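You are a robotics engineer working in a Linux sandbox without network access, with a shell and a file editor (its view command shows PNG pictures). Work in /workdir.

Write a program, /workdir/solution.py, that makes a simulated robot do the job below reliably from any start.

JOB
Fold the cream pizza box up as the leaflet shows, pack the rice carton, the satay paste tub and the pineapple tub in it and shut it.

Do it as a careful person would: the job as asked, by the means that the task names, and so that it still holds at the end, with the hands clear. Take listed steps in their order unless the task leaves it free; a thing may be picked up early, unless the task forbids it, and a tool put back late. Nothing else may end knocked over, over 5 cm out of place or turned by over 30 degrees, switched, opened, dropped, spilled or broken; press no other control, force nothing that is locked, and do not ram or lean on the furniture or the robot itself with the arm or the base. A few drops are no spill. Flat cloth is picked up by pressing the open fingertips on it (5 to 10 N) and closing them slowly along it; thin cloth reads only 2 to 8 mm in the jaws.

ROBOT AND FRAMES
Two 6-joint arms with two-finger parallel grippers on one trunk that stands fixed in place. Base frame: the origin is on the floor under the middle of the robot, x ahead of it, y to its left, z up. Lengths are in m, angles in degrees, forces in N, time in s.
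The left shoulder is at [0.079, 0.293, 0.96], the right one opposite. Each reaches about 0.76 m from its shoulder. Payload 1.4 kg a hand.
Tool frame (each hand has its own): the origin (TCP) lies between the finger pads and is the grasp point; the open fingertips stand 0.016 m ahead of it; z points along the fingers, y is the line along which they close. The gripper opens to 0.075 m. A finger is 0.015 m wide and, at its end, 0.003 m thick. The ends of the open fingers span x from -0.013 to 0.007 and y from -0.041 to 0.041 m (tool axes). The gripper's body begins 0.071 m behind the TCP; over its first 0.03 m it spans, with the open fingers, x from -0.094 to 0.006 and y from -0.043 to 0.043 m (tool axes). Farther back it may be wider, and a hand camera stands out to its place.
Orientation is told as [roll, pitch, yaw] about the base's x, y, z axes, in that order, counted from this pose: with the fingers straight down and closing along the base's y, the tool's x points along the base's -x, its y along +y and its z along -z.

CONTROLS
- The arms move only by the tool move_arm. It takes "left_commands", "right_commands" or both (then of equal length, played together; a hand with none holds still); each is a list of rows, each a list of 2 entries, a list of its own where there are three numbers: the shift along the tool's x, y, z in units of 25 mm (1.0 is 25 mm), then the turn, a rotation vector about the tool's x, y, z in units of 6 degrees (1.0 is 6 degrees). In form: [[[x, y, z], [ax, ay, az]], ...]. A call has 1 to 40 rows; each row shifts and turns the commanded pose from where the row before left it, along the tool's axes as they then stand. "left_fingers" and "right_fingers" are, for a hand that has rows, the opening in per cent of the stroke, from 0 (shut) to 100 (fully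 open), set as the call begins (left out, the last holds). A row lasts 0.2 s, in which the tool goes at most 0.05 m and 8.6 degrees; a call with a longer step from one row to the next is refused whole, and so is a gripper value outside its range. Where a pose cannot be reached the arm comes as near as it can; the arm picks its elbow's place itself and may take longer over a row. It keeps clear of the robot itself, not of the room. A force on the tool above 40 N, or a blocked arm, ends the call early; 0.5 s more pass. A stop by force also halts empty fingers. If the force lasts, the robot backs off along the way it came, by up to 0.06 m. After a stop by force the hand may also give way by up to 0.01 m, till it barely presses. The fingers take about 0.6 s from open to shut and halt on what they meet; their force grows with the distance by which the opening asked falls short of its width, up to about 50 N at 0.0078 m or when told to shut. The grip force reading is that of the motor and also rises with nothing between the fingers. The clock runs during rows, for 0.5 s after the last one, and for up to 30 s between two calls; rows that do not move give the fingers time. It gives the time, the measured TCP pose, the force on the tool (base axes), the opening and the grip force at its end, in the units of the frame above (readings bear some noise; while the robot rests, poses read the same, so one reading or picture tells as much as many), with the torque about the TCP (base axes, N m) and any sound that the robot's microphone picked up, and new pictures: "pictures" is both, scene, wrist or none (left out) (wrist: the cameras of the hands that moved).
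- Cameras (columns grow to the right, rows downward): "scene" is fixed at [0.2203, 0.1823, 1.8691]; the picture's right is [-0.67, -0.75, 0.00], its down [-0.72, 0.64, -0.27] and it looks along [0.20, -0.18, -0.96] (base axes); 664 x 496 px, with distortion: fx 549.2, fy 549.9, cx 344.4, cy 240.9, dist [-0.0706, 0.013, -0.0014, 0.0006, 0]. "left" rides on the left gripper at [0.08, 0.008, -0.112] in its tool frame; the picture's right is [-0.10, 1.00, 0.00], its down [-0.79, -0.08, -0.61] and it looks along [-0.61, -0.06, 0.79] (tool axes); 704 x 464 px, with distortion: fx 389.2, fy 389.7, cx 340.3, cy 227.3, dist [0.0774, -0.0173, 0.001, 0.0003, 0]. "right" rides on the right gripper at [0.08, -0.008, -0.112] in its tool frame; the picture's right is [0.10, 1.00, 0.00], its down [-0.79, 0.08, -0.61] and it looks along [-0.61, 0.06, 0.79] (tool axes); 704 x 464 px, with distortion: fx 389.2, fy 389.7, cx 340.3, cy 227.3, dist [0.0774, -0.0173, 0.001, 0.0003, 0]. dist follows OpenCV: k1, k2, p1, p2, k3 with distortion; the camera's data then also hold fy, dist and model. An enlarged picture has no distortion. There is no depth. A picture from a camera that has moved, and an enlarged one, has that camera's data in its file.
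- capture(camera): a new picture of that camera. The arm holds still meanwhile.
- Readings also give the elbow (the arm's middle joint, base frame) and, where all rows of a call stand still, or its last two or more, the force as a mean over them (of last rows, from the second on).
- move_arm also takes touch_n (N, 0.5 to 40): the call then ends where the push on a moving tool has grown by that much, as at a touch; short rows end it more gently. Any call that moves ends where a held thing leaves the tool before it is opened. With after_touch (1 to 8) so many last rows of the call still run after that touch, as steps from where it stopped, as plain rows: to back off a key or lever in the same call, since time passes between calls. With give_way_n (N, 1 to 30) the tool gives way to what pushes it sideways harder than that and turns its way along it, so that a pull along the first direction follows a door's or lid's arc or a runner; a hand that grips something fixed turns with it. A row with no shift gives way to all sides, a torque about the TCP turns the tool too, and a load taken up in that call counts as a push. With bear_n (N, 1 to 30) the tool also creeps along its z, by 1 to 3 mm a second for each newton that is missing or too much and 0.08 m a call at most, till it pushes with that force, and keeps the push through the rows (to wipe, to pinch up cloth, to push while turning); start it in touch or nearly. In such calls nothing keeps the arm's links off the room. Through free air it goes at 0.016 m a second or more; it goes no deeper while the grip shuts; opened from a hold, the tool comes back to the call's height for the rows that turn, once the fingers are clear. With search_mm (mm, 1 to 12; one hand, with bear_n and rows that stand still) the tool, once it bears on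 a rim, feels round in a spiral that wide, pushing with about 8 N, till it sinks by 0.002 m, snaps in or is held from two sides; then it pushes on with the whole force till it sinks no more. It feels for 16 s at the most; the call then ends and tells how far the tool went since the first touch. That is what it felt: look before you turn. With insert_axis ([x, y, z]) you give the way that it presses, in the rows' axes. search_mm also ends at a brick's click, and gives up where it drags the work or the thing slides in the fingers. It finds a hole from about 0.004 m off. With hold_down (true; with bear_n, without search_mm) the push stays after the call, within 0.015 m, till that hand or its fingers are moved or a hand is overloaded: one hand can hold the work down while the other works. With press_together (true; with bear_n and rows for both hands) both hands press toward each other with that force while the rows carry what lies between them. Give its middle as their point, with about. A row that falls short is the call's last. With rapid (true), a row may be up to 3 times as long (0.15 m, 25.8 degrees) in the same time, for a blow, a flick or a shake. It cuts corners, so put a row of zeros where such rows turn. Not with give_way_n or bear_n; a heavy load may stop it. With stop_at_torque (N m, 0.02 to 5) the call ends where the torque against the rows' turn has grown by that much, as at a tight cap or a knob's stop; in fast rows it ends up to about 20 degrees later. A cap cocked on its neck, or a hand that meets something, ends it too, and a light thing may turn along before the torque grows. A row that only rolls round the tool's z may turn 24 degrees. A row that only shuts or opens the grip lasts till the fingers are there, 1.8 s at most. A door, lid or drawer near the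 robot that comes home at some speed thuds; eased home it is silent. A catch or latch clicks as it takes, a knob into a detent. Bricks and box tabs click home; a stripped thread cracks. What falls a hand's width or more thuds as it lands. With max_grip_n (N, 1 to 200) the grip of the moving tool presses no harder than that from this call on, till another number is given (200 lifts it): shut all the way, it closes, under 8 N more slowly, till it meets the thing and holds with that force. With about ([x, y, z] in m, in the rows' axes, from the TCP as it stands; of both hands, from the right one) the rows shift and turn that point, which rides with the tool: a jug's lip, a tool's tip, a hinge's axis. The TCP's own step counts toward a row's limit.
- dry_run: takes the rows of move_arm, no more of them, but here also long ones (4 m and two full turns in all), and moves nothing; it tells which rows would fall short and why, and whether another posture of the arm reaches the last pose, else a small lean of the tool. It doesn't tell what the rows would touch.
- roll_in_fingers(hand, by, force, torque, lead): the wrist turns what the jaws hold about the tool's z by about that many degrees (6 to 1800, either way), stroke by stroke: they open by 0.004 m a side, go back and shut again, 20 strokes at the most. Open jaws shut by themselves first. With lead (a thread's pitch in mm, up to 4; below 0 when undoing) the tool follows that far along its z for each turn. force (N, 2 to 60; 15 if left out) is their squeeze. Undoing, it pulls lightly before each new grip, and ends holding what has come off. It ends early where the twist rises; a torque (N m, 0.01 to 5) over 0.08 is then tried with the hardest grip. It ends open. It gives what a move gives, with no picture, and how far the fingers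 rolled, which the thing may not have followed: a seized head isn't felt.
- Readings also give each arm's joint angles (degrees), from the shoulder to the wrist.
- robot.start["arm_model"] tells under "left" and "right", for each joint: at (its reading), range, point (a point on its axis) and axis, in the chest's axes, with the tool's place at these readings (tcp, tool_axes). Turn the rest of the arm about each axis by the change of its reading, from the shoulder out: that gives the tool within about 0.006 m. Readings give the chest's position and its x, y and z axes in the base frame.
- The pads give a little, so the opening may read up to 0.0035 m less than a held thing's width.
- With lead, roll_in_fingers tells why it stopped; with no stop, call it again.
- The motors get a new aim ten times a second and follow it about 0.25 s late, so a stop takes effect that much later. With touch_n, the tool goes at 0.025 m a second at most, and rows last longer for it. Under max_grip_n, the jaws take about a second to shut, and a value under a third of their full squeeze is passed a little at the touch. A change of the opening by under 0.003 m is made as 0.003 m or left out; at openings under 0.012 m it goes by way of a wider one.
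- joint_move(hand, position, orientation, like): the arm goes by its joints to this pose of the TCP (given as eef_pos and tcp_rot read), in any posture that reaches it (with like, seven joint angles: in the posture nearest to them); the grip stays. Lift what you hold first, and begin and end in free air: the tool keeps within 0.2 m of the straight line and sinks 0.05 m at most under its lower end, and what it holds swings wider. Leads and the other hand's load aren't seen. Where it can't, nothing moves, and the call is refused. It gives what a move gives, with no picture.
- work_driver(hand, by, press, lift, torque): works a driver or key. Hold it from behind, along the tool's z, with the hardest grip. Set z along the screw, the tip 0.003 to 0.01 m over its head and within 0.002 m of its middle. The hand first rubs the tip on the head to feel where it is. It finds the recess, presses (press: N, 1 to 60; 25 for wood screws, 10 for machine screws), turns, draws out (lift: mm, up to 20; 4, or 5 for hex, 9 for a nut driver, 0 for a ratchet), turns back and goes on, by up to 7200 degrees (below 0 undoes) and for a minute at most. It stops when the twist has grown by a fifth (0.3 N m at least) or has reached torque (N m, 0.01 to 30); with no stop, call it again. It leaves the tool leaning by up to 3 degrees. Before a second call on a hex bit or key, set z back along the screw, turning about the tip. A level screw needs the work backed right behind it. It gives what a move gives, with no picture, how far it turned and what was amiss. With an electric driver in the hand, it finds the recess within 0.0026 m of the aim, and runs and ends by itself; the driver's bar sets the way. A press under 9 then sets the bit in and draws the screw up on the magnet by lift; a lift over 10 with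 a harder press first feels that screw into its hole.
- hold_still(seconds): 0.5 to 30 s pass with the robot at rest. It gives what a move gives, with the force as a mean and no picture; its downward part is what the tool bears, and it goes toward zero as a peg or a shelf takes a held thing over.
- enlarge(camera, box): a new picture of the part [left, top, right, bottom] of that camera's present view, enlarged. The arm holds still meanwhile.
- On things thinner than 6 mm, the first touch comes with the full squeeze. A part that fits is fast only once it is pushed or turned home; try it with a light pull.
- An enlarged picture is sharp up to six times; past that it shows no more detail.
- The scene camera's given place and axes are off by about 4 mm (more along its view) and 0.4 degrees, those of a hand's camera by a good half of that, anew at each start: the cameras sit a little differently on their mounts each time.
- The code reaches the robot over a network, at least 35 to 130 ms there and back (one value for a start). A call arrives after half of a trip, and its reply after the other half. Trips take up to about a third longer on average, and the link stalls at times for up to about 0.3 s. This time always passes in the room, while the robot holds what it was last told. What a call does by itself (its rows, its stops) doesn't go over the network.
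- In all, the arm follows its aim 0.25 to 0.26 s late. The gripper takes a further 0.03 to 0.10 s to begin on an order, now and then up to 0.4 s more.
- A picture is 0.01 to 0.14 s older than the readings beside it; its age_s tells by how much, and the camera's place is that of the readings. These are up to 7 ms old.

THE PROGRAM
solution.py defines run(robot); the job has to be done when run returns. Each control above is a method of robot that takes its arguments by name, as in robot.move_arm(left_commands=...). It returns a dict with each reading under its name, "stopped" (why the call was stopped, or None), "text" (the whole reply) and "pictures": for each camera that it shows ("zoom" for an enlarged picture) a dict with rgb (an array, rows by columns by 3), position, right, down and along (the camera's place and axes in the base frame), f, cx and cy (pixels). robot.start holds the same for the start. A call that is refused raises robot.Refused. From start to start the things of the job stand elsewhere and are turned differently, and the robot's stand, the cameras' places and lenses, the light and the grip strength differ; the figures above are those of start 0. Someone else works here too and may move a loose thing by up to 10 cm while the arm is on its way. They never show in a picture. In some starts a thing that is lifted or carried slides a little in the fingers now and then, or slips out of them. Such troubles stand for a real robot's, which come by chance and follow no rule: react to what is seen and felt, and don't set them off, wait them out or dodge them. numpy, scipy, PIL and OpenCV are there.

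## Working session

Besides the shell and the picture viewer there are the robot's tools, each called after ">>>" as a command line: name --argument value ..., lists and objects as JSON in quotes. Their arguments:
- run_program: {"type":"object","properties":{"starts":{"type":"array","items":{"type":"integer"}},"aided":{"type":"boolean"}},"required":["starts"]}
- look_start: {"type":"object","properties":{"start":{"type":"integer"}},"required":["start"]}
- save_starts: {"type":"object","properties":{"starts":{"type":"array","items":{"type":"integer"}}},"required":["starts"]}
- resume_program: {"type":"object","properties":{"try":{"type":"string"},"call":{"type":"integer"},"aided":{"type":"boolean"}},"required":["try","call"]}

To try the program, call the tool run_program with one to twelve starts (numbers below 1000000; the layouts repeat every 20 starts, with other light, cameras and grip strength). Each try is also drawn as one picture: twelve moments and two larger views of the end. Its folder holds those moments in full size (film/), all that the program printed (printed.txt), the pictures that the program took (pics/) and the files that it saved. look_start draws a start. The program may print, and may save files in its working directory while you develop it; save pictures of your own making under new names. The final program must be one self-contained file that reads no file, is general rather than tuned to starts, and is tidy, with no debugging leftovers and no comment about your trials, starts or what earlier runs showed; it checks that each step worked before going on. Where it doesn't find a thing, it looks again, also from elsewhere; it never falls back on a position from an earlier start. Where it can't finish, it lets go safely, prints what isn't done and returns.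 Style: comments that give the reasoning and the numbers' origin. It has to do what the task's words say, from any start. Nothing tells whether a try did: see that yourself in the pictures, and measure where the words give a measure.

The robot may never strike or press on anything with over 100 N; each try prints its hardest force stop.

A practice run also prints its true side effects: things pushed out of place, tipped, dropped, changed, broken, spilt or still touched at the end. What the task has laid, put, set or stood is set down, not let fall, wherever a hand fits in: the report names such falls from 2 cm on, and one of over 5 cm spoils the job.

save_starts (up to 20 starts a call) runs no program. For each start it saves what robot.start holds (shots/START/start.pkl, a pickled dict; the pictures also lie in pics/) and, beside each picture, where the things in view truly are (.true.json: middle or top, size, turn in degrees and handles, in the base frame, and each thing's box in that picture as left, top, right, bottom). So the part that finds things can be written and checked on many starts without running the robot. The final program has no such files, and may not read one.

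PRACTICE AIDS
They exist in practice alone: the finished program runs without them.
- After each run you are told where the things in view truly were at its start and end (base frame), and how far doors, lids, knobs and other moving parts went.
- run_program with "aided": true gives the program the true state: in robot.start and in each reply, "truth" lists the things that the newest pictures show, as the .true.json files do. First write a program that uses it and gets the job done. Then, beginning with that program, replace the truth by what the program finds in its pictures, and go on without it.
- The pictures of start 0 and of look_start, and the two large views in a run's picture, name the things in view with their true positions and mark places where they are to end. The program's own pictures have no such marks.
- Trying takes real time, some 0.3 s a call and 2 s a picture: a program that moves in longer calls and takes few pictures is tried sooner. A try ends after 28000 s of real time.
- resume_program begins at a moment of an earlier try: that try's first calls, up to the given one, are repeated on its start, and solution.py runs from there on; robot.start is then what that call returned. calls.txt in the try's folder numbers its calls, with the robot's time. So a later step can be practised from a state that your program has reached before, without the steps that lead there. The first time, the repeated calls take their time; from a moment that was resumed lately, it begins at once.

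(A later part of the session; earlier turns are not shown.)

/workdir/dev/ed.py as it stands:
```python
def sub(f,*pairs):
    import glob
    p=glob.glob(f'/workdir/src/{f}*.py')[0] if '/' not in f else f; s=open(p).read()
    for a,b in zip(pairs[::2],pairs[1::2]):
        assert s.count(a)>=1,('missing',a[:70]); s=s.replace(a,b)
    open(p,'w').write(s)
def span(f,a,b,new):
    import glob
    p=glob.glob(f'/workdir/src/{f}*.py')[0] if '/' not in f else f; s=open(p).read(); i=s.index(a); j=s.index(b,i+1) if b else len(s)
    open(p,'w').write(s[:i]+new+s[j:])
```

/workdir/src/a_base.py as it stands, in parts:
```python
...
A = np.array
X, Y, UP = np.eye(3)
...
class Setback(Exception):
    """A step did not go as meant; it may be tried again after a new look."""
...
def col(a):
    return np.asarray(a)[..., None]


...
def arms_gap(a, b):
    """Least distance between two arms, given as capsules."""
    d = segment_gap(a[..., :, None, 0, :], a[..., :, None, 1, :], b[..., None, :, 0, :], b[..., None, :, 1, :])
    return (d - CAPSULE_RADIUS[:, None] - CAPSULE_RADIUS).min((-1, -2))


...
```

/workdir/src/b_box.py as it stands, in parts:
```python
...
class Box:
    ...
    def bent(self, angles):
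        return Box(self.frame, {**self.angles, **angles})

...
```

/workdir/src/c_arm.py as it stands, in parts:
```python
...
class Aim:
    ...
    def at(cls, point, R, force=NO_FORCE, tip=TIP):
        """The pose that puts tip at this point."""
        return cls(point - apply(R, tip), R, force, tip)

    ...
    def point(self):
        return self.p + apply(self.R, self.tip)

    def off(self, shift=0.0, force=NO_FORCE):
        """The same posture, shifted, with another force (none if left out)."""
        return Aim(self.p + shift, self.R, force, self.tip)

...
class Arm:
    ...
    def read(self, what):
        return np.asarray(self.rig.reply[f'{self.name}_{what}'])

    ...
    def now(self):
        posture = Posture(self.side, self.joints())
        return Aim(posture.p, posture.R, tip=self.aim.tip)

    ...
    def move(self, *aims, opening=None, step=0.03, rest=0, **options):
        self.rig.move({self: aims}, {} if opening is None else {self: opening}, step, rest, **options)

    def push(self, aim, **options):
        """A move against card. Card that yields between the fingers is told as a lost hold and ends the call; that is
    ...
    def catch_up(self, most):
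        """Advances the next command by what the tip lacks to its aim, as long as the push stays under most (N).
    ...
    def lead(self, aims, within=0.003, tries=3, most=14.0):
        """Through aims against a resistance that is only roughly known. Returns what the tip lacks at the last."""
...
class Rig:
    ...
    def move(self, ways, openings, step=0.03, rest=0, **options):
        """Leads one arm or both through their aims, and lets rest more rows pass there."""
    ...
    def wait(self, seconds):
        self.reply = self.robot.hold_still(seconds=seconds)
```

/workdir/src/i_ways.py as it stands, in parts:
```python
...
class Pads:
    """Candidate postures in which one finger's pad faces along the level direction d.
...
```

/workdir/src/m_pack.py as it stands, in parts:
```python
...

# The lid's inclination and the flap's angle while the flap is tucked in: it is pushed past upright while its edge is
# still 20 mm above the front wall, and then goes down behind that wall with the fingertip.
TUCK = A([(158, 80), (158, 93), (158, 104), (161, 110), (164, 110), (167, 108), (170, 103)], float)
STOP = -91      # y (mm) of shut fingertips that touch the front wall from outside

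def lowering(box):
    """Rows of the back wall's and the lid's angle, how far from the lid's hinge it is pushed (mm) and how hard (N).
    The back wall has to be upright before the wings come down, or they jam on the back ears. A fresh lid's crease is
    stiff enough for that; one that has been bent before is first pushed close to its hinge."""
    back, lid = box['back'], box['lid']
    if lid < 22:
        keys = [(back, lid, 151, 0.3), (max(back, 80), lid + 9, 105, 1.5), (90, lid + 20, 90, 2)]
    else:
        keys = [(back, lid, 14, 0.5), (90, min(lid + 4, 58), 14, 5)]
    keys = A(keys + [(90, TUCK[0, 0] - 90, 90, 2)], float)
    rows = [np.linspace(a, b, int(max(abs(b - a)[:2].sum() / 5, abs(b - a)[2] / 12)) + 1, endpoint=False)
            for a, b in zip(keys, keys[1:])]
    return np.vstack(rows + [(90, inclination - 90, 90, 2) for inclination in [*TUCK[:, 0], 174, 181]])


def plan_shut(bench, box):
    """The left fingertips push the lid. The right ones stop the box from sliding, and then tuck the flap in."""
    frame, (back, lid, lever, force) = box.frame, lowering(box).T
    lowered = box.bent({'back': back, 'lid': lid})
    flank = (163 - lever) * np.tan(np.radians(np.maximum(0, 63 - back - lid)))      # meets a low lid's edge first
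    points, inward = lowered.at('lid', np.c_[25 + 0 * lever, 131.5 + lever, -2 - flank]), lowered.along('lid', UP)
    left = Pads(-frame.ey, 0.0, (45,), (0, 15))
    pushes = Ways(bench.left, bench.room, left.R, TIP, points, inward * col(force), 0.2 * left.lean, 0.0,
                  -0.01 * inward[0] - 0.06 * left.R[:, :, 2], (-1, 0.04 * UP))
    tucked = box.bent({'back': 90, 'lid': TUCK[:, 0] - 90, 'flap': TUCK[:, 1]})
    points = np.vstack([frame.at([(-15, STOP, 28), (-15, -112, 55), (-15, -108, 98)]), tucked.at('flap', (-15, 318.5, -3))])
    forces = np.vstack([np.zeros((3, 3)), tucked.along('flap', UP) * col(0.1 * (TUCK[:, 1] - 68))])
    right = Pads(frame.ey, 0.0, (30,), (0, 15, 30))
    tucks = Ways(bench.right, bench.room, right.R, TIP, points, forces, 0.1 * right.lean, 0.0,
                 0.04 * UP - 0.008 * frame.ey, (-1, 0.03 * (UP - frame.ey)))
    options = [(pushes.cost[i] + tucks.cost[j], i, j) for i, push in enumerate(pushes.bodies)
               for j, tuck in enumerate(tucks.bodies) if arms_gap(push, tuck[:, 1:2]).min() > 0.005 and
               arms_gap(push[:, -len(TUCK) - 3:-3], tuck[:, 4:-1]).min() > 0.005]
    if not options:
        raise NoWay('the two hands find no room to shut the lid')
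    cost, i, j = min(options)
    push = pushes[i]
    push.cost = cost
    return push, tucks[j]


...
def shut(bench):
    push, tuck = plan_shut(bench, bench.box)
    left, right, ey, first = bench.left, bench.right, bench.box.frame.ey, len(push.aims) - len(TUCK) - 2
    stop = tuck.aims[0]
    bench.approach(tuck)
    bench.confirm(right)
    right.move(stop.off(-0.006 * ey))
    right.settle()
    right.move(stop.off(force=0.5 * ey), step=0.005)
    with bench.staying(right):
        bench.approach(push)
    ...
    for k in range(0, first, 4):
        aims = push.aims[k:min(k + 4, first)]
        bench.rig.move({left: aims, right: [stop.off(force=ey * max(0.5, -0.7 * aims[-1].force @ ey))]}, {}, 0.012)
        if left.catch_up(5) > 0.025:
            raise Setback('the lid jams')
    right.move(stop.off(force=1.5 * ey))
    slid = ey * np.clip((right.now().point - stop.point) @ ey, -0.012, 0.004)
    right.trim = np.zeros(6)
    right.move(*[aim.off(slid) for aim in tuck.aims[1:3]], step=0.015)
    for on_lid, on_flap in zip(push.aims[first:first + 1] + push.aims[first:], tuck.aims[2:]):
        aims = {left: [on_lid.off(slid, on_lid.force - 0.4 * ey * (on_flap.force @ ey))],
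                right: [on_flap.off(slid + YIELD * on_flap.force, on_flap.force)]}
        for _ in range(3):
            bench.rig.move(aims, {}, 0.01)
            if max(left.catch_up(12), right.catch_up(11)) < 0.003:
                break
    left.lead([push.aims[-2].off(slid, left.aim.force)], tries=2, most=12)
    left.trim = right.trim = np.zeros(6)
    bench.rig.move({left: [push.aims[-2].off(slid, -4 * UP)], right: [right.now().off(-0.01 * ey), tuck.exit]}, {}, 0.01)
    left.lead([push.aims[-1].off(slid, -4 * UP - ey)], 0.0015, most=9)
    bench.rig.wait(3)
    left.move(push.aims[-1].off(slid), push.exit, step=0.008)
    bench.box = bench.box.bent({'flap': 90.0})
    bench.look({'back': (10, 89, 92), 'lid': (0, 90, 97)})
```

View /workdir/v/g.png

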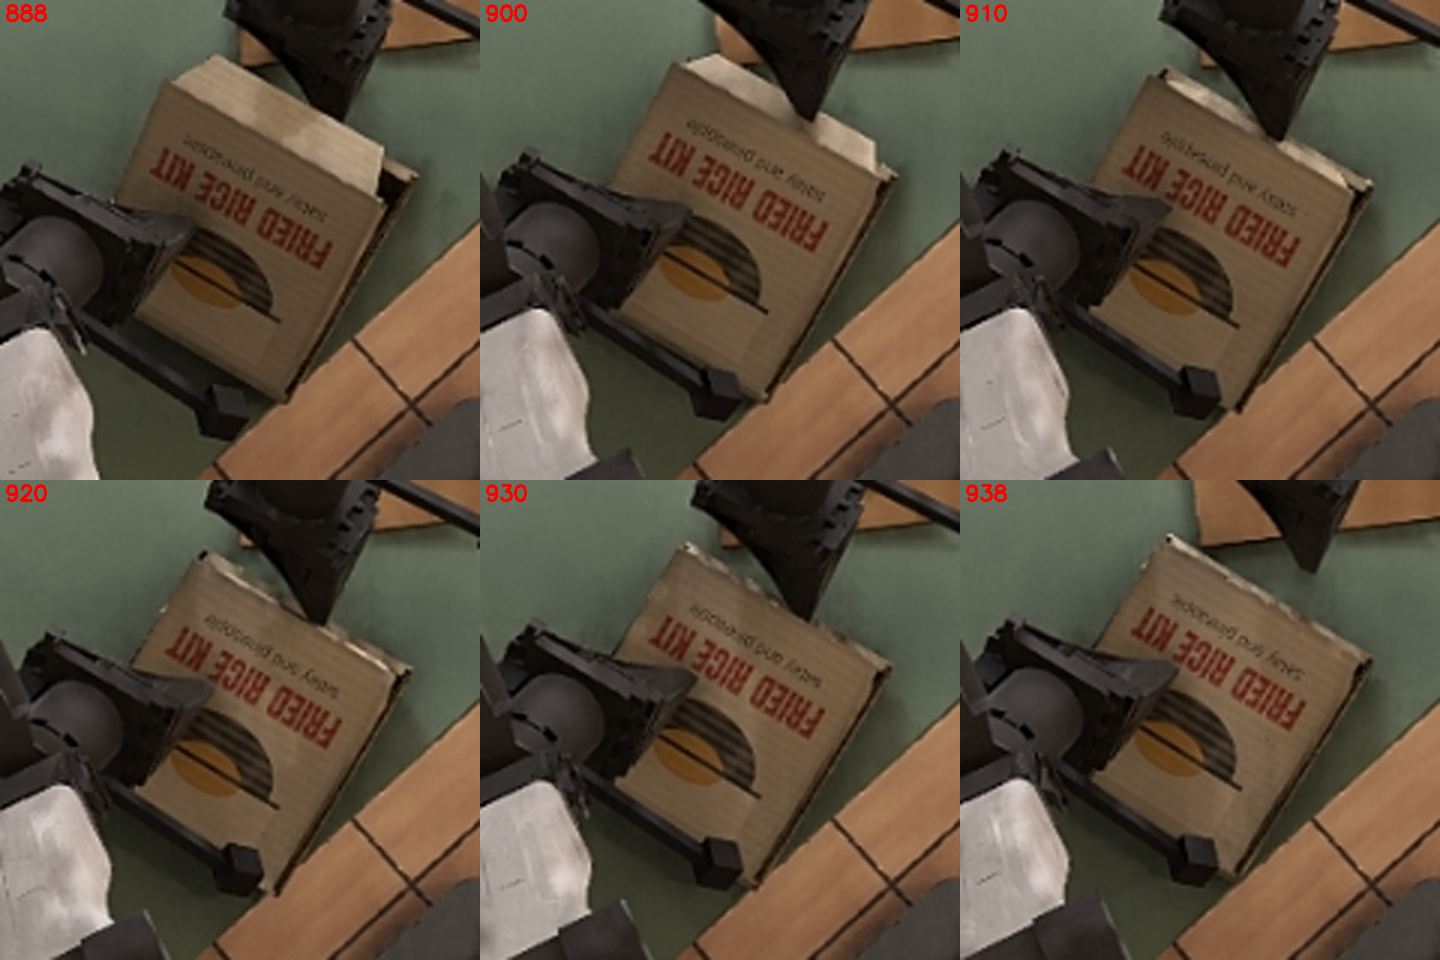

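```bash
cd /workdir; ls -t dev | head -60 | tr '\n' ' '; for r in 057 058 059 060; do ls -d runs/$r*; tail -25 runs/$r*/log.txt | cut -c1-230; done
```

```text
fake.py hook.py fl lg mv.py ed.py x_self.py x_trunk.py R.py mk V.py s1.py lay.py lidp.py e31.py e30.py cmd.py e29.py e28.py e27.py at e26.py L.py exe.py plan.py e25.py arm.py e24.py e23.py e22.py call e21.py e20.py e19.py e18.py e17.py vk.py model.py e16.py e14.py e15.py e13.py e12.py e9.py chk.py caps.pkl caps.py e11.py e10.py dump.py e8.py base.py e7.py pnp.py e6.py e5.py e3.py e4.py e2.py kin.py runs/057_start14
  ## shut150 t 931.1 back=21.2? lid=58.2 flap=68.9 wing-=87.5 wing+=88.7 box [0. 0. 1.] 0.0 0
163 l t 933.1 [ 42.4 -25.5  88.2]  F [-0. -1.  2.]
  ## shut163 t 933.1 back=21.2? lid=70.0 flap=68.9 wing-=87.6 wing+=88.7 box [0. 0. 1.] 0.0 0
 r t 934.7 [-33.8 -86.9  51.9]  F [-1. -1. -2.]
 r t 936.7 [-35.1 -76.   48.2]  F [-0. -6. -0.]
  ## push t 936.7 back=21.2? lid=69.6 flap=81.6 wing-=87.6 wing+=88.7 box [2. 2. 1.] -1.0 0
166 l t 938.1 [ 43.3 -24.8  87.6]  F [-2.  5.  6.]
 r t 938.1 [-35.1 -76.2  48. ]  F [-1. -6. -1.]
  ## shut166 t 938.1 back=21.2? lid=69.6 flap=81.5 wing-=87.6 wing+=88.7 box [2. 2. 1.] -1.0 0
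169 l t 939.3 [ 43.3 -25.1  87.2]  F [-1.  6.  9.]
 r t 939.3 [-35.1 -76.2  47.9]  F [-1. -6. -1.]
  ## shut169 t 939.3 back=21.2? lid=69.6 flap=81.4 wing-=87.6 wing+=88.7 box [2. 2. 1.] -1.0 0
172 l t 940.5 [ 43.4 -25.   86.8]  F [-0.  8. 11.]
 r t 940.5 [-35.1 -76.2  47.8]  F [-1. -7.  1.]
  ## shut172 t 940.5 back=21.2? lid=69.7 flap=81.3 wing-=87.6 wing+=88.7 box [2. 2. 1.] -1.0 0
  ## off t 942.9 back=21.2? lid=78.3 flap=54.2 wing-=87.6 wing+=88.7 box [2. 2. 1.] -2.0 0
N4 l t 944.2 [ 42.  -27.4  54.3]  F [2. 1. 5.]
  ## down4 t 944.2 back=90.7 lid=86.3 flap=34.1 wing-=87.6? wing+=88.7 box [2. 2. 1.] -2.0 0
N8 l t 945.6 [ 41.7 -27.9  51.1]  F [1. 1. 8.]
  ## down8 t 945.6 back=90.6 lid=87.1 flap=22.7 wing-=87.6? wing+=88.7 box [2. 2. 1.] -2.0 0
N12 l t 947.0 [ 41.5 -26.8  48. ]  F [ 0.  2. 12.]
  ## down12 t 947.0 back=89.6 lid=89.2 flap=2.8 wing-=87.6? wing+=88.7 box [2. 2. 1.] -2.0 0
  ## free t 952.0 back=89.6? lid=77.3 flap=26.2 wing-=87.6 wing+=88.7 box [2. 2. 1.] -2.0 0
parked ('left', 'right') 963.1
  ##  {'front': 89.4, 'top': 88.5, 'inner': 90.5, 'back': 52.4, 'lid': 53.0, 'flap': 26.5, 'side-': 89.8, 'side+': 89.1, 'fear-': 89.6, 'fear+': 89.6, 'bear-': 89.3, 'bear+': 88.0, 'wing-': 87.0, 'wing+': 88.7} unseen ['front', 't
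runs/058_start14
0 2 r t 939.0 [-13.2 -83.2  59.8]  F [ 1. -0.  1.]
  ## push0 t 939.0 back=89.8 lid=75.4 flap=85.3 wing-=87.6 wing+=88.7 box [ 0. -1.  1.] 0.0 0
1 0 r t 940.0 [-14.5 -74.5  54.6]  F [-2. -3.  1.]
  ## push1 t 940.0 back=85.7 lid=80.2 flap=95.3 wing-=87.6 wing+=88.7 box [0. 0. 1.] 0.0 0
2 2 r t 942.6 [-15.  -64.7  51.5]  F [ 3.  1. -1.]
  ## push2 t 942.6 back=85.8 lid=80.6 flap=104.4 wing-=87.6 wing+=88.6 box [0. 5. 1.] -1.0 0
166 l t 944.0 [25.3 -1.  69. ]  F [1. 1. 2.]
 r t 944.0 [-15.3 -65.   50.9]  F [ 0. -1. -0.]
  ## shut166 t 944.0 back=86.0 lid=82.0 flap=104.2 wing-=87.6 wing+=88.6 box [0. 5. 1.] -1.0 0
169 l t 945.2 [25.  -1.4 65.2]  F [0. 1. 4.]
 r t 945.2 [-14.8 -65.9  50.6]  F [ 1. -1. -1.]
  ## shut169 t 945.2 back=86.2 lid=83.8 flap=103.6 wing-=87.6 wing+=88.5 box [0. 5. 1.] -1.0 0
172 l t 946.4 [24.9 -2.1 60.2]  F [-0.  1.  3.]
 r t 946.4 [-14.9 -67.6  49.5]  F [ 0. -2. -1.]
  ## shut172 t 946.4 back=86.5 lid=86.4 flap=99.8 wing-=87.6 wing+=88.4 box [0. 5. 1.] -2.0 0
  ## off t 948.8 back=86.6 lid=86.5 flap=90.1 wing-=87.6 wing+=88.4 box [0. 5. 1.] -2.0 0
N4 l t 950.0 [24.8 -0.1 46.6]  F [ 1. -0.  2.]
  ## down4 t 950.0 back=87.3 lid=94.0 flap=85.6 wing-=87.6 wing+=88.2 box [0. 5. 1.] -2.0 0
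N8 l t 951.4 [24.7  1.4 43.4]  F [-0.  0.  5.]
  ## down8 t 951.4 back=87.3 lid=95.0 flap=84.6 wing-=87.6 wing+=88.2 box [0. 5. 1.] -2.0 0
N12 l t 952.7 [24.2  1.5 42.3]  F [-1. -0.  9.]
  ## down12 t 952.7 back=87.3 lid=95.0 flap=84.6 wing-=87.6 wing+=88.2 box [0. 5. 1.] -2.0 0
  ## free t 957.5 back=87.3 lid=95.0 flap=84.6 wing-=87.6 wing+=88.2 box [0. 5. 1.] -2.0 0
parked ('left', 'right') 967.5
  ##  {'front': 89.3, 'top': 88.6, 'inner': 90.4, 'back': 87.3, 'lid': 95.0, 'flap': 84.6, 'side-': 89.9, 'side+': 89.6, 'fear-': 89.6, 'bear-': 89.4, 'bear+': 89.5, 'wing-': 87.6, 'wing+': 88.2} unseen ['front', 'top', 'inner', '
runs/059_start13
runs/059_start4
runs/059_start6
runs/060_start0
runs/060_start14
runs/060_start2
runs/060_start5tail: option used in invalid context -- 2
tail: option used in invalid context -- 2
```

```bash
cd /workdir; cat src/c_arm.py
```

```text
# ---------------------------------------------------------------------------------------------------- the arms

STROKE = 0.075              # the gripper's full opening, m
YIELD = 0.0006              # m/N by which a loaded fingertip trails even its reading, as the hand's camera shows
FARTHEST = 0.105            # m; a command that lies 0.11 m from the arm is taken for a blockage
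NO_FORCE = np.zeros(3)


class Aim:
    """A true pose of the tool, and the force with which its point tip is to push there."""

    def __init__(self, p, R, force=NO_FORCE, tip=TIP):
        self.p, self.R, self.force, self.tip = p, R, force, tip

    @classmethod
    def at(cls, point, R, force=NO_FORCE, tip=TIP):
        """The pose that puts tip at this point."""
        return cls(point - apply(R, tip), R, force, tip)

    @property
    def point(self):
        return self.p + apply(self.R, self.tip)

    def off(self, shift=0.0, force=NO_FORCE):
        """The same posture, shifted, with another force (none if left out)."""
        return Aim(self.p + shift, self.R, force, self.tip)

    def back(self, distance):
        """Drawn back along the fingers."""
        return self.off(-self.R[..., 2] * distance)


def bend(q, side, errors):
    """True minus read joint angles: a zero error for each joint, and a sag in step with the hand's weight on it."""
    return errors[:6] + errors[6:12] * Posture(side, q).torques(-10 * UP, A([-0.044, 0, -0.1]))


def line(start, end, step, swing=8.3):
    """Poses from start (left out) to end, at most step and swing apart."""
    (p, R), (q, Q) = start, end
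    w = turned(R, Q)
    n = int(max(norm(q - p) / step, norm(w) / swing)) + 1
    return [(p + (q - p) * k / n, R @ turn(w * k / n)) for k in range(1, n + 1)]


class Arm:
    """One arm, led in true coordinates. It has no force sensor, but its joints are springs of known stiffness, so a
    push is made by commanding a pose beyond the contact."""

    def __init__(self, rig, name):
        self.rig, self.name, self.side = rig, name, SIDE[name]
        self.errors = np.zeros(18)      # see bend(); the last six are those of the camera's mount
        self.trim = np.zeros(6)         # what the joints' friction asks for at present
        self.command, self.in_step = self.read_pose(), False
        self.aim, self.busy = Aim(*self.command), False     # busy: it holds something and has to stay

    @property
    def other(self):
        return self.rig.right if self is self.rig.left else self.rig.left

    def read(self, what):
        return np.asarray(self.rig.reply[f'{self.name}_{what}'])

    def read_pose(self):
        return self.read('eef_pos'), Rotation.from_euler('xyz', self.read('tcp_rot'), degrees=True).as_matrix() @ DOWN

    def joints(self):
        """The true joint angles."""
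        q = ik(self.side, *self.read_pose())[0]
        return q + bend(q, self.side, self.errors)

    def now(self):
        posture = Posture(self.side, self.joints())
        return Aim(posture.p, posture.R, tip=self.aim.tip)

    def bodies(self):
        """Capsules of the arm as it stands and as it is commanded: move_arm keeps clear of both."""
        q = A([self.joints(), ik(self.side, *self.command)[0]])
        return Posture(self.side, q).capsules(self.read('finger_gap'))

    def as_read(self, q):
        return q - bend(q, self.side, self.errors)

    def order(self, aim):
        """The pose to command for an aim."""
        q = ik(self.side, aim.p, aim.R)[0]
        q = self.as_read(q) + self.trim + Posture(self.side, q).pull(aim.force, aim.tip)
        posture = Posture(self.side, np.clip(q, Q_MIN - 1.5, Q_MAX + 1.5))
        return posture.p, posture.R

    def move(self, *aims, opening=None, step=0.03, rest=0, **options):
        self.rig.move({self: aims}, {} if opening is None else {self: opening}, step, rest, **options)

    def push(self, aim, **options):
        """A move against card. Card that yields between the fingers is told as a lost hold and ends the call; that is
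        no mishap here, so the call is made again."""
        for _ in range(4):
            try:
                return self.move(aim, **options)
            except LostHold:
                if self.other.busy:
                    self.other.move(self.other.aim, step=0.02)

    def grip(self, opening, aim=None, rest=3, **options):
        """Sets the fingers and returns the opening reached."""
        self.push(aim or self.aim, opening=opening, step=0.01, rest=rest, **options)
        return float(self.read('finger_gap'))

    def settle(self, rounds=2, within=0.0008):
        """In free air: takes out what friction has left between the aim and the arm."""
        for _ in range(rounds):
            now = self.now()
            if norm(now.point - self.aim.point) < within and norm(turned(now.R, self.aim.R)) < 0.7:
                break
            self.trim = np.clip(self.trim + 0.8 * (ik(self.side, self.aim.p, self.aim.R)[0] - self.joints()), -2, 2)
            self.move(self.aim)

    def catch_up(self, most):
        """Advances the next command by what the tip lacks to its aim, as long as the push stays under most (N).
        Returns what it lacks."""
        aim = self.aim
        q = ik(self.side, aim.p, aim.R)[0]
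        posture, trim = Posture(self.side, q), self.trim + 0.7 * (q - self.joints())
        torques = STIFFNESS * np.radians(trim + posture.pull(aim.force, aim.tip))
        if norm(np.linalg.solve(posture.J.T, torques)[:3]) < max(most, norm(aim.force) + 3):
            self.trim = trim
        return norm(self.now().point - aim.point)

    def lead(self, aims, within=0.003, tries=3, most=14.0):
        """Through aims against a resistance that is only roughly known. Returns what the tip lacks at the last."""
        resting = self.trim
        for aim in aims:
            aim = aim.off(aim.force * YIELD, aim.force)
            for _ in range(tries):
                while norm(self.order(aim)[0] - self.read('eef_pos')) > FARTHEST and norm(self.trim) > 0.5:
                    self.trim = 0.9 * self.trim
                self.push(aim, step=0.02)
                lack = self.catch_up(most)
                if lack < within:
                    break
        self.trim = resting
        return lack

    def get_in_step(self):
        """Rows are relative, so the commanded pose has to be known exactly; joint_move sets it outright."""
        self.command = p, R = self.read_pose()
        q = np.insert(ik(self.side, p, R)[0], 2, 0)
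        rot = Rotation.from_matrix(R @ DOWN).as_euler('xyz', degrees=True)
        with suppress(self.rig.robot.Refused):      # too near the robot's body: it is tried again on the next way
            self.rig.reply = self.rig.robot.joint_move(hand=self.name, position=p.tolist(), orientation=rot.tolist(),
                                                       like=q.tolist())
            self.in_step = True


class Rig:
    """The robot: both arms, the last reply and what the microphone has heard."""

    def __init__(self, robot):
        self.robot, self.reply, self.clicks = robot, robot.start, 0
        self.left, self.right = self.arms = Arm(self, 'left'), Arm(self, 'right')

    def move(self, ways, openings, step=0.03, rest=0, **options):
        """Leads one arm or both through their aims, and lets rest more rows pass there."""
        poses = {}
        for arm, aims in ways.items():
            poses[arm] = [arm.command]
            for aim in aims:
                poses[arm] += line(poses[arm][-1], arm.order(aim), step)
            arm.aim = aims[-1]
        for arm, opening in openings.items():
            options[arm.name + '_fingers'] = float(np.clip(opening / STROKE * 100, 0, 100))
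        count = max(len(p) for p in poses.values()) - 1 + rest
        for first in range(0, count, 40):
            self._play({arm: (p + p[-1:] * count)[first + 1:min(first + 40, count) + 1] for arm, p in poses.items()},
                       options)

    def _play(self, poses, options):
        rows = {arm.name + '_commands': [[((q - p) @ R / 0.025).tolist(), (turned(R, Q) / 6).tolist()]
                                         for (p, R), (q, Q) in zip([arm.command] + way, way)]
                for arm, way in poses.items()}
        try:
            self.reply = self.robot.move_arm(**rows, **options)
        except self.robot.Refused as refusal:
            raise Setback(str(refusal)) from refusal
        text, stopped = self.reply['text'], self.reply['stopped']
        self.clicks += sum(row.count('click') for row in text.splitlines() if row.startswith('heard'))
        for arm, way in poses.items():
            arm.command = way[-1]
            arm.in_step &= arm.name + ' hand out of reach' not in text
        if stopped:     # a stop takes the push off both arms
            for arm in self.arms:
                arm.command, arm.in_step = arm.read_pose(), False
            raise (LostHold if 'left the tool' in stopped else Setback)(stopped)
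        for way, angle in re.findall(r'short by ([\d.]+) m and ([\d.]+) degrees', text):
            if float(way) > 0.005 or float(angle) > 4:      # less than that is within the joints' give
                raise Setback('an arm fell short of its way')

    def wait(self, seconds):
        self.reply = self.robot.hold_still(seconds=seconds)
```

```bash
cd /workdir; cat dev/ed.py; cat src/n_run.py; sed -n 1,140p src/i_ways.py
```

```text
def sub(f,*pairs):
    import glob
    p=glob.glob(f'/workdir/src/{f}*.py')[0] if '/' not in f else f; s=open(p).read()
    for a,b in zip(pairs[::2],pairs[1::2]):
        assert s.count(a)>=1,('missing',a[:70]); s=s.replace(a,b)
    open(p,'w').write(s)
def span(f,a,b,new):
    import glob
    p=glob.glob(f'/workdir/src/{f}*.py')[0] if '/' not in f else f; s=open(p).read(); i=s.index(a); j=s.index(b,i+1) if b else len(s)
    open(p,'w').write(s[:i]+new+s[j:])


# --------------------------------------------------------------------------------------------------------- the job

def back_off(bench):
    """Takes the push off both hands, sets down or opens what they hold, and lifts them clear."""
    for arm in sorted(bench.arms, key=lambda arm: arm.busy):
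        arm.trim, arm.busy = np.zeros(6), False
        now, gap = arm.now(), float(arm.read('finger_gap'))
        try:
            if arm is bench.right and bench.load and gap > 0.02:
                arm.move(now.off(UP * (TABLE + 0.01 - now.point[2])), step=0.005, touch_n=6)
        except Setback:     # the touch that was wanted
            now = arm.now()
        for part in (lambda: arm.move(now, step=0.01), lambda: gap > 0.001 and arm.grip(gap + 0.015, max_grip_n=200),
                     lambda: arm.move(now.back(0.03), now.back(0.03).off(0.03 * UP), step=0.012)):
            try:
                part()
            except Setback:
                pass
    if bench.grip:
        bench.box = bench.box.put(Frame(*bench.box.frame.place[:3]))
    bench.grip = bench.load = None


def insist(bench, what, step, good, fair=None, tries=4):
    """Repeats a step till the pictures show it done well; in the end it is enough if it is done fairly."""
    for _ in range(tries):
        if good():
            return
        try:
            step()
        except Setback as setback:
            print(f'{what}: {setback}')
            back_off(bench)
            bench.look_afresh()
    if not (fair or good)():
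        raise GiveUp(what)


def bend_to(bench, crease, least, fair, step, *args):
    insist(bench, f'folding the {crease}', lambda: step(bench, *args), lambda: bench.box[crease] > least,
           lambda: bench.box[crease] > fair)


def get_bearings(bench):
    bench.find_blank()
    bench.find_room(bench.calibrate(6, True))


def lay_out(bench):
    bring(bench, next(places(bench, bench.box, FLAT_YAWS, spare=0.018))[0])
    bench.calibrate(4, False)


def fold_tray(bench):
    for s in (1, -1):
        bend_to(bench, 'side' + MARK[s], 11, 8, tip_blank, s)
    for s in (1, -1):
        bend_to(bench, 'side' + MARK[s], 72, 62, raise_side, s)
    for ear in ('front ear+', 'front ear-', 'back ear+', 'back ear-'):
        bend_to(bench, ear, 76, 66, fold_ear, ear)
    bend_to(bench, 'front', 15, 11, rock_tray, 'front')
    bend_to(bench, 'top', 42, 35, curl_front)
    insist(bench, 'locking the front wall', lambda: lock_front(bench),
           lambda: min(bench.box[name] for name in family('front')) > 78)


def fold_lid(bench):
    bend_to(bench, 'back', 8, 5, rock_tray, 'back')
    insist(bench, 'raising the lid', lambda: raise_lid(bench), lambda: lid_rise(bench.box) > 28)
    for s in (1, -1):
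        bend_to(bench, 'wing' + MARK[s], WING_GOOD, 76, fold_wing, s)
    bend_to(bench, 'flap', 58, 50, fold_flap)
    held_plan(bench, plan_end)
    let_go(bench)


def fill(bench):
    for item in bench.room.items:
        insist(bench, f'packing the {item.name}', lambda: pack(bench, item), lambda: is_packed(bench, item))


def is_packed(bench, item):
    item.packed = False
    if item.frame:
        corners = item.frame.at(500 * item.size * (TUB_LABEL / 0.0185 if item.round else block((-1, 1), (-1, 1), (0,))))
        item.packed = abs(bench.box.frame.local(corners)[:, :2] - [0, 2]).max() < 72
    return item.packed


def close(bench):
    insist(bench, 'shutting the lid', lambda: shut(bench), lambda: bench.box['back'] + bench.box['lid'] > 174, tries=1)
    for arm in bench.arms:
        bench.rest(arm)


STAGES = [get_bearings, lay_out, fold_tray, fold_lid, fill, close]


# ------------------------------------------------------------------------------------ choosing hands and postures
# Each step says where a fingertip has to go and how hard it has to push. Which hand does it, and how that hand is
# turned, is chosen among some thousand candidates, since two hands at one small box leave little room.

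def upright_hands(frame, leans, towards, spins, places=(0,)):
    """Tool axes with the camera's side toward spin, leaned toward a direction; with the lean and place of each."""
    lean, toward, spin, place = grid(leans, towards, spins, places)
    keep = (lean > 0) | (toward == towards[0])
    lean, toward, spin, place = lean[keep], toward[keep] + frame.place[2], spin[keep] + frame.place[2], place[keep]
    return turn(heading(toward + 90), lean) @ axes(-UP, heading(spin)), lean, place.astype(int)


class Pads:
    """Candidate postures in which one finger's pad faces along the level direction d.

    tilt: how far the fingers point along d; lean: how far the hand leans aside, camera low; place: a free number.
    """

    def __init__(self, d, opening, tilts, leans, places=(0,), sides=(-1, 1)):
        self.tilt, self.lean, side, self.place = grid(tilts, leans, sides, places)
        z, x = d * col(sind(self.tilt)) - UP * col(cosd(self.tilt)), col(side) * np.cross(UP, d)
        c, s = col(cosd(self.lean)), col(sind(self.lean))
        self.R = axes(z * c - x * s, x * c + z * s)
        self.tip = np.c_[0.005 * np.sign(self.lean), -np.sign(self.R[:, :, 1] @ d) * opening / 2, 0.015 + 0 * side]


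class Way:
    """One arm's part in a step: it comes through the air to hover, works through the aims and ends at exit."""

    def __init__(self, arm, opening, aims, cost, bodies):
        self.arm, self.opening, self.cost, self.bodies = arm, opening, cost, bodies
        self.hover, *self.aims, self.exit = aims


class Ways:
    """Of the candidates (first axis) for leading the tool point tip through points (second axis), those that the arm
    can go, cheapest first.

    It begins at enter from the first point, and ends at leave[1] from point number leave[0]. card: points of the
    box that the hand has to keep clear of, except within spare of the tip. but: an item that it may touch.
    """

    def __init__(self, arm, room, R, tip, points, forces, cost, opening=0.0, enter=0.03 * UP, leave=(0, 0.03 * UP),
                 card=NO_LOAD, spare=0.0, clear=0.003, but=None):
        shape = len(R), points.shape[-2], 3
        rows = np.r_[0, :shape[1], leave[0]]
        R = np.broadcast_to(R if R.ndim == 4 else R[:, None], shape + (3,))[:, rows]
        tip, points, forces = (np.broadcast_to(v, shape)[:, rows] for v in (tip[..., None, :], points, forces))
        points[:, 0] += enter
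        points[:, -1] += leave[1]
        forces[:, [0, -1]] = 0
        p = points - apply(R, tip)
        q, margin = ik(arm.side, p, R)
        low = (p[..., 2:] + R[..., 2, :] @ HAND_CORNERS.T).min((1, 2)) - TABLE
        i = np.flatnonzero((margin.min(1) > 5) & (low > 0.012))
        posture = Posture(arm.side, q[i])
        pushed = arm.as_read(q[i]) + posture.pull(forces[i], tip[i])
        beyond = Posture(arm.side, pushed)
        margin = np.minimum(margin[i], np.minimum(pushed - Q_MIN, Q_MAX - pushed).min(-1) + 3).min(1)
        offset = norm(beyond.p - p[i]).max(1)
        bodies = np.stack([posture.capsules(opening), beyond.capsules(opening)], 1)
        cost = (cost + np.zeros(len(p)))[i] + 0.3 * np.maximum(15 - margin, 0) + 30 * offset
        k = np.flatnonzero((margin > 5) & (offset < FARTHEST) & (body_gap(bodies).min((1, 2)) > 0.003))
        k = k[np.argsort(cost[k])][:1200]
        k = k[(room.gap(beads(bodies[k, 0]), but) - BEAD_RADIUS).min((1, 2)) > 0.004]
        for part in np.array_split(card[np.argsort(-card[:, 2])], len(card) // 150 + 1):
            for j in range(1, shape[1] + 1):
                at = i[k], j
                k = k[hand_gap(p[at], R[at], opening, part, tip[at], spare) > clear]
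        self.arm, self.opening, self.cost, self.bodies = arm, opening, cost[k], bodies[k]
        self.poses = [v[i[k]] for v in (p, R, forces, tip)]

    def __getitem__(self, k):
        aims = [Aim(*v) for v in zip(*(v[k] for v in self.poses))]
        return Way(self.arm, self.opening, aims, self.cost[k], self.bodies[k])


def pair(options, together=False):
    """The cheapest two ways, one for each arm, that keep apart: by 12 mm if possible.

    The second arm stands at its one aim while the first works, unless they move together.
    """
    best, found = 40, None
    for first, second in options:
        last = first.bodies.shape[2] - 1
        rows = sorted(range(last + 1), key=lambda j: j not in (last - 1, last // 2))
        checks = [(kind, j, j if together else 1) for j in rows for kind in (0, 1)] + [(0, last, -1)]
        for w, own in enumerate(first.cost[:20]):
            left, gap = np.arange(len(second.cost)), np.ones(len(second.cost))
            for kind, j, k in checks + [(None,) * 3]:
                cost = own + second.cost[left] + 1000 * np.maximum(0.012 - gap, 0)
                keep = (cost < best) & (gap > 0.002)
                left, gap, cost = left[keep], gap[keep], cost[keep]
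                if not len(left):
                    break
                if kind is None:
                    best, found = cost.min(), (first[w], second[left[cost.argmin()]])
                    found[0].cost = best
                else:
                    gap = np.minimum(gap, arms_gap(second.bodies[left, kind, k], first.bodies[w, kind, j]))
    if not found:
        raise NoWay('the two hands find no room')
    return found


def cheapest(*options):
    options = [ways for ways in options if len(ways.cost)]
    if not options:
        raise NoWay('no posture reaches')
    return min(options, key=lambda ways: ways.cost[0])[0]


def holds(arm, room, frame, spots, force, card, leans=(0, 15, 30, 45)):
    """Ways to hold the box down with shut fingertips at one of the spots: x, y (mm) and a cost."""
    R, lean, place = upright_hands(frame, leans, range(0, 360, 45), range(0, 360, 30), range(len(spots)))
    x, y, cost = A(spots, float)[place].T
    return Ways(arm, room, R, TIP, frame.at(np.c_[x, y, CARD + 0 * x])[:, None], force, cost + 0.02 * lean,
                card=thinned(card[card[:, 2] > TABLE + 0.005], 0.006), clear=0.005)


@contextmanager
def held_down(bench, hold):
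    """One hand presses the box on the table for as long as the other works."""
    arm, aim = hold.arm, hold.aims[0]
    bench.approach(hold)
    bench.confirm(arm)
    arm.move(aim.off(0.008 * UP))
    arm.settle()
    arm.move(aim.off(), aim.off(force=-5 * UP), step=0.004)
    arm.move(aim, step=0.01)
    with bench.staying(arm):
        yield
    arm.move(aim.off(force=-2 * UP), hold.exit, step=0.012)


def catch_edge(bench, way, out, flat):
    """Sets a fingertip down beside a cut edge, on the table if the card lies flat, and brings its pad to bear on it."""
    arm, aim, down = way.arm, way.aims[0], -2.0 * UP * flat
```

```bash
cd /workdir; cat > /tmp/e.py <<'E'
exec(open('/workdir/dev/ed.py').read())
span('m_',"# The lid's inclination and the flap's angle","STOP = -91",'''# While the flap is tucked in: the lid's inclination, the place of the fingertip (y, z in mm) and its push (N). The flap
# springs out to 68 degrees and passes behind the front wall from 97 on. It is pushed 10 mm above its edge, from the
# time when that is 25 mm above the wall.
TUCK = A([(158, -108, 98, 0), (158, -81, 88, 1.2), (158, -75, 83, 2.5), (162, -70, 72, 3.5), (165, -68, 63, 4),
          (168, -68, 56, 4), (172, -68, 55, 4)])
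''')
sub('m_',"[*TUCK[:, 0], 174, 181]","[*TUCK[:, 0], 181]")
span('m_',"    tucked = box.bent(","    right = Pads(frame.ey",'''    points = frame.at([(-15, y, z) for y, z in [(STOP, 28), (-112, 55), *TUCK[:, 1:3]]])
    forces = frame.ey * col(np.r_[0, 0, TUCK[:, 3]])
''')
sub('m_',"arms_gap(push[:, -len(TUCK) - 3:-3], tuck[:, 4:-1])","arms_gap(push[:, -len(TUCK) - 2:-2], tuck[:, 3:-1])","len(push.aims) - len(TUCK) - 2","len(push.aims) - len(TUCK) - 1")
span('m_',"    right.move(*[aim.off(slid) for aim in tuck.aims[1:3]]","    bench.rig.wait(3)",'''    right.move(tuck.aims[1].off(slid), step=0.015)
    for on_lid, on_flap in zip(push.aims[first:-2], tuck.aims[2:]):
        aims = {left: [on_lid.off(slid, on_lid.force - 0.4 * on_flap.force)], right: [on_flap.off(slid, on_flap.force)]}
        for _ in range(2):
            bench.rig.move(aims, {}, 0.01)
            if max(left.catch_up(5), right.catch_up(7)) < 0.003:
                break
    # If the box has slid instead, the flap's edge now stands on the wall. Pressed harder, the box stays and the edge
    # can be pushed off.
    on_lid, on_flap = push.aims[-2], tuck.aims[-1]
    for more in range(6):
        bench.rig.move({left: [on_lid.off(slid, on_lid.force - 2 * ey - 1.2 * more * UP)],
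                        right: [on_flap.off(slid + 0.002 * more * ey, on_flap.force + 0.8 * more * ey)]}, {}, 0.008, 1)
        if left.now().point[2] < on_lid.point[2] + 0.004:
            break
    else:
        raise Setback('the flap does not go in')
    left.trim = right.trim = np.zeros(6)
    bench.rig.move({left: [on_lid.off(slid, -4 * UP)], right: [right.now().off(-0.01 * ey), tuck.exit]}, {}, 0.01)
    left.lead([push.aims[-1].off(slid, -4 * UP - ey)], 0.0015, most=9)
''')
E
python3 /tmp/e.py; dev/mk cheat=1 from=080_start0:798 film=shut
```

```text
2679 lines
```

>>> resume_program --try "080_start0" --call 798 --aided true

```text
start 0: the program ran to its end; ended at 1156 s after 82 calls; force stops 0; side effects: none; picture: runs/083_start0/film.png
truly, at the start (base frame, m): cream pizza box middle [0.525, 0.201, 0.742], turned 5.0 degrees; rice carton middle [0.539, -0.101, 0.764], turned -34.0 degrees; cream pizza box inside top [0.525, 0.203, 0.743], turned 5.0 degrees; satay paste tub middle [0.441, -0.244, 0.765], turned -34.0 degrees; pineapple tub middle [0.489, -0.174, 0.765], turned -34.0 degrees; cream pizza box left side middle [0.422, 0.191, 0.742], turned to -0.0 degrees (shut 90.0, open 0.0); cream pizza box left front ear middle [0.432, 0.08, 0.742], turned to 0.0 degrees (shut 90.0, open 0.0); cream pizza box left back ear middle [0.412, 0.3, 0.742], turned to -0.0 degrees (shut 90.0, open 0.0); cream pizza box front wall middle [0.535, 0.092, 0.742], turned to -0.0 degrees (shut 90.0, open 0.0); cream pizza box back wall middle [0.515, 0.31, 0.742], turned to -0.0 degrees (shut 90.0, open 0.0); cream pizza box wall top middle [0.538, 0.066, 0.742], turned to 0.0 degrees (shut 90.0, open 0.0); cream pizza box left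 lid wing middle [0.411, 0.408, 0.741], turned to 0.0 degrees (shut 90.0, open 0.0); cream pizza box inner wall middle [0.54, 0.041, 0.742], turned to 0.0 degrees (shut 90.0, open 0.0); cream pizza box lid middle [0.506, 0.413, 0.741], turned to 0.0 degrees (shut 90.0, open 0.0); cream pizza box right side middle [0.629, 0.211, 0.742], turned to -0.0 degrees (shut 90.0, open 0.0); cream pizza box right front ear middle [0.639, 0.099, 0.742], turned to 0.0 degrees (shut 90.0, open 0.0)
truly, at the end (base frame, m): cream pizza box middle [0.392, 0.092, 0.741], turned 10.0 degrees; rice carton middle [0.382, 0.128, 0.758], turned 10.0 degrees; cream pizza box inside top [0.392, 0.094, 0.743], turned 10.0 degrees; satay paste tub middle [0.362, 0.052, 0.759], turned -9.0 degrees; pineapple tub middle [0.429, 0.066, 0.759], turned -26.0 degrees; cream pizza box lid flap middle [0.38, 0.161, 0.941], turned to 67.7 degrees (shut 90.0, open 0.0); cream pizza box lid middle [0.374, 0.192, 0.857], turned to 48.3 degrees (shut 90.0, open 0.0); cream pizza box left lid wing middle [0.301, 0.161, 0.857], turned to 88.4 degrees (shut 90.0, open 0.0); cream pizza box right lid wing middle [0.454, 0.188, 0.857], turned to 88.4 degrees (shut 90.0, open 0.0); cream pizza box wall top middle [0.407, 0.01, 0.787], turned to 83.7 degrees (shut 90.0, open 0.0); cream pizza box left front ear middle [0.355, 0.001, 0.764], turned to 89.6 degrees (shut 90.0, open 0.0); cream pizza box front wall middle [0.408, 0.007, 0.764], turned to 89.4 degrees (shut 90.0, open 0.0); cream pizza box inner wall middle [0.407, 0.014, 0.765], turned to 95.4 degrees (shut 90.0, open 0.0); cream pizza box left back ear middle [0.322, 0.165, 0.764], turned to 88.8 degrees (shut 90.0, open 0.0); cream pizza box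 back wall middle [0.374, 0.191, 0.759], turned to 51.3 degrees (shut 90.0, open 0.0); cream pizza box left side middle [0.312, 0.078, 0.764], turned to 89.3 degrees (shut 90.0, open 0.0)
truly, parts that move: cream pizza box left side turns from 90 (shut) to 0 (open) degrees: -0 at the start, -0 to 89.4 on the way, 89.3 at the end; cream pizza box left front ear turns from 90 (shut) to 0 (open) degrees: 0 at the start, 0 to 90.1 on the way, 89.6 at the end; cream pizza box left back ear turns from 90 (shut) to 0 (open) degrees: -0 at the start, -0 to 88.9 on the way, 88.8 at the end; cream pizza box front wall turns from 90 (shut) to 0 (open) degrees: -0 at the start, -0 to 90.6 on the way, 89.4 at the end; cream pizza box back wall turns from 90 (shut) to 0 (open) degrees: -0 at the start, -0 to 90.6 on the way, 51.3 at the end; cream pizza box wall top turns from 90 (shut) to 0 (open) degrees: 0 at the start, 0 to 83.7 on the way, 83.7 at the end; cream pizza box left lid wing turns from 90 (shut) to 0 (open) degrees: 0 at the start, 0 to 88.8 on the way, 88.4 at the end; cream pizza box inner wall turns from 90 (shut) to 0 (open) degrees: 0 at the start, 0 to 95.4 on the way, 95.4 at the end
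shutting the lid: the flap does not go in
```

```bash
cd /workdir; dev/lg 083 | tail -8; dev/fl 083 828 900 all | head -80
```

```text
[871 1144] back_off  -> 387,95,10 F89 T84 I95 B51 L48 fl68 s-89 fe-90 be-89 w-88 s+89 fe+90 be+89 w+88
[880 1156] Traceback (most recent call last):    File "solution.py", line 2672, in run
    File "solution.py", line 2544, in close
    File "solution.py", line 2489, in insist
    raise GiveUp(what)
    <run_path>.GiveUp: shutting the lid

[880 1156] END real 95 cpu 3 mem 168 true [0.387 0.095 9.871 0.] F89 T84 I95 B51 L48 fl68 s-89 fe-90 be-89 w-88 s+89 fe+90 be+89 w+88
829 l [24 22 109]>[24 24 107]F[0 2 0] r [-16 -91 28]>[-17 -87 27]F[0 1 0] @398,53,18 F89 T84 I95 B91 L47 fl68 s-89 fe-90 be-89 w-89 s+89 fe+90 be+91 w+88
831 l [24 8 90]>[24 10 88]F[-1 1 1] r [-16 -91 28]>[-18 -87 26]F[1 0 -0]  L63
833 r [-16 -91 28]>[-18 -86 26]F[-1 -1 -0]  
835 r [-16 -108 55]>[-16 -105 53]F[1 0 -1]  
837 l [24 9 83]>[24 8 83]F[-1 1 2] r [-16 -104 98]>[-16 -105 95]F[0 0 0]  L67
839 l [24 9 83]>[25 8 83]F[0 1 1] r [-16 -104 98]>[-16 -103 98]F[3 0 -1]  
841 l [24 9 83]>[25 8 83]F[1 1 1] r [-16 -77 88]>[-16 -75 95]F[0 0 1]  fl71
843 l [24 9 83]>[26 8 83]F[1 0 1] r [-16 -77 88]>[-16 -75 93]F[-1 -1 0]  
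845 l [24 9 83]>[25 8 84]F[0 1 1] r [-16 -71 83]>[-16 -68 89]F[-4 -2 2]  B85 L74 fl85 be+89
847 l [25 7 83]>[25 6 83]F[-1 0 1] r [-15 -72 83]>[-15 -69 86]F[-1 -1 0]  
849 l [25 -5 78]>[24 -4 79]F[-2 1 1] r [-14 -78 72]>[-14 -71 75]F[-1 -2 0] @394,64,17 L78 fl87
851 l [25 -5 78]>[24 -5 78]F[0 1 0] r [-14 -78 72]>[-14 -71 75]F[0 -2 1]  
853 l [24 -8 73]>[24 -8 74]F[-1 1 1] r [-13 -78 63]>[-13 -73 66]F[0 -2 0] @394,66,16 L81
855 l [24 -8 73]>[24 -9 74]F[0 1 1] r [-13 -78 63]>[-13 -73 66]F[0 -2 1]  
857 l [24 -9 69]>[24 -9 73]F[0 2 3] r [-13 -78 56]>[-13 -73 63]F[1 -2 3]  
859 l [24 -9 69]>[24 -9 73]F[0 3 6] r [-13 -78 56]>[-13 -73 63]F[-1 -3 1]  
861 l [24 -11 62]>[24 -11 73]F[-2 5 6] r [-13 -78 55]>[-13 -74 63]F[-1 -4 4]  B88 L79 fl91
863 l [24 -11 62]>[24 -12 72]F[-1 6 9] r [-14 -76 55]>[-12 -74 63]F[-2 -6 4]  
865 l [24 -11 62]>[24 -11 72]F[-1 5 9] r [-14 -74 55]>[-12 -73 63]F[2 -6 1]  fl93
867 l [24 -11 62]>[24 -11 71]F[-2 5 11] r [-14 -72 55]>[-12 -72 62]F[0 -8 3]  
869 l [24 -11 62]>[24 -11 71]F[-1 5 12] r [-14 -70 55]>[-12 -72 62]F[0 -8 3]  F91
871 l [24 -11 62]>[24 -10 71]F[-2 6 13] r [-14 -68 55]>[-12 -71 62]F[0 -9 2]  
```

```bash
cd /workdir; cat > /tmp/e.py <<'E'
exec(open('/workdir/dev/ed.py').read())
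span('m_',"# While the flap is tucked in","STOP = -91",'''# While the flap is tucked in: the lid's inclination, the y (mm) of the fingertip and its push (N). The flap springs
# out to 68 degrees and passes behind the front wall from about 95 on. Pushed at its very edge it takes 3 N, which is
# as much as the box bears without sliding; so the fingertip keeps just above the wall.
TUCK = A([(162, -106, 0), (162, -86, 1), (162, -76, 2), (162.5, -69, 3), (165.5, -67, 3), (168.5, -67, 3), (172, -67, 3)])
OVER_WALL = 54
''')
span('m_',"    points = frame.at([(-15, y, z)","    right = Pads(frame.ey",'''    points = frame.at([(-15, STOP, 28), (-15, -106, 36)] + [(-15, y, OVER_WALL) for y in TUCK[:, 1]])
    forces = frame.ey * col(np.r_[0, 0, TUCK[:, 2]])
''')
sub('m_',"left.catch_up(5), right.catch_up(7)","left.catch_up(7), right.catch_up(6)")
E
python3 /tmp/e.py; dev/mk cheat=1 from=080_start0:798 film=shut
```

```text
2679 lines
```

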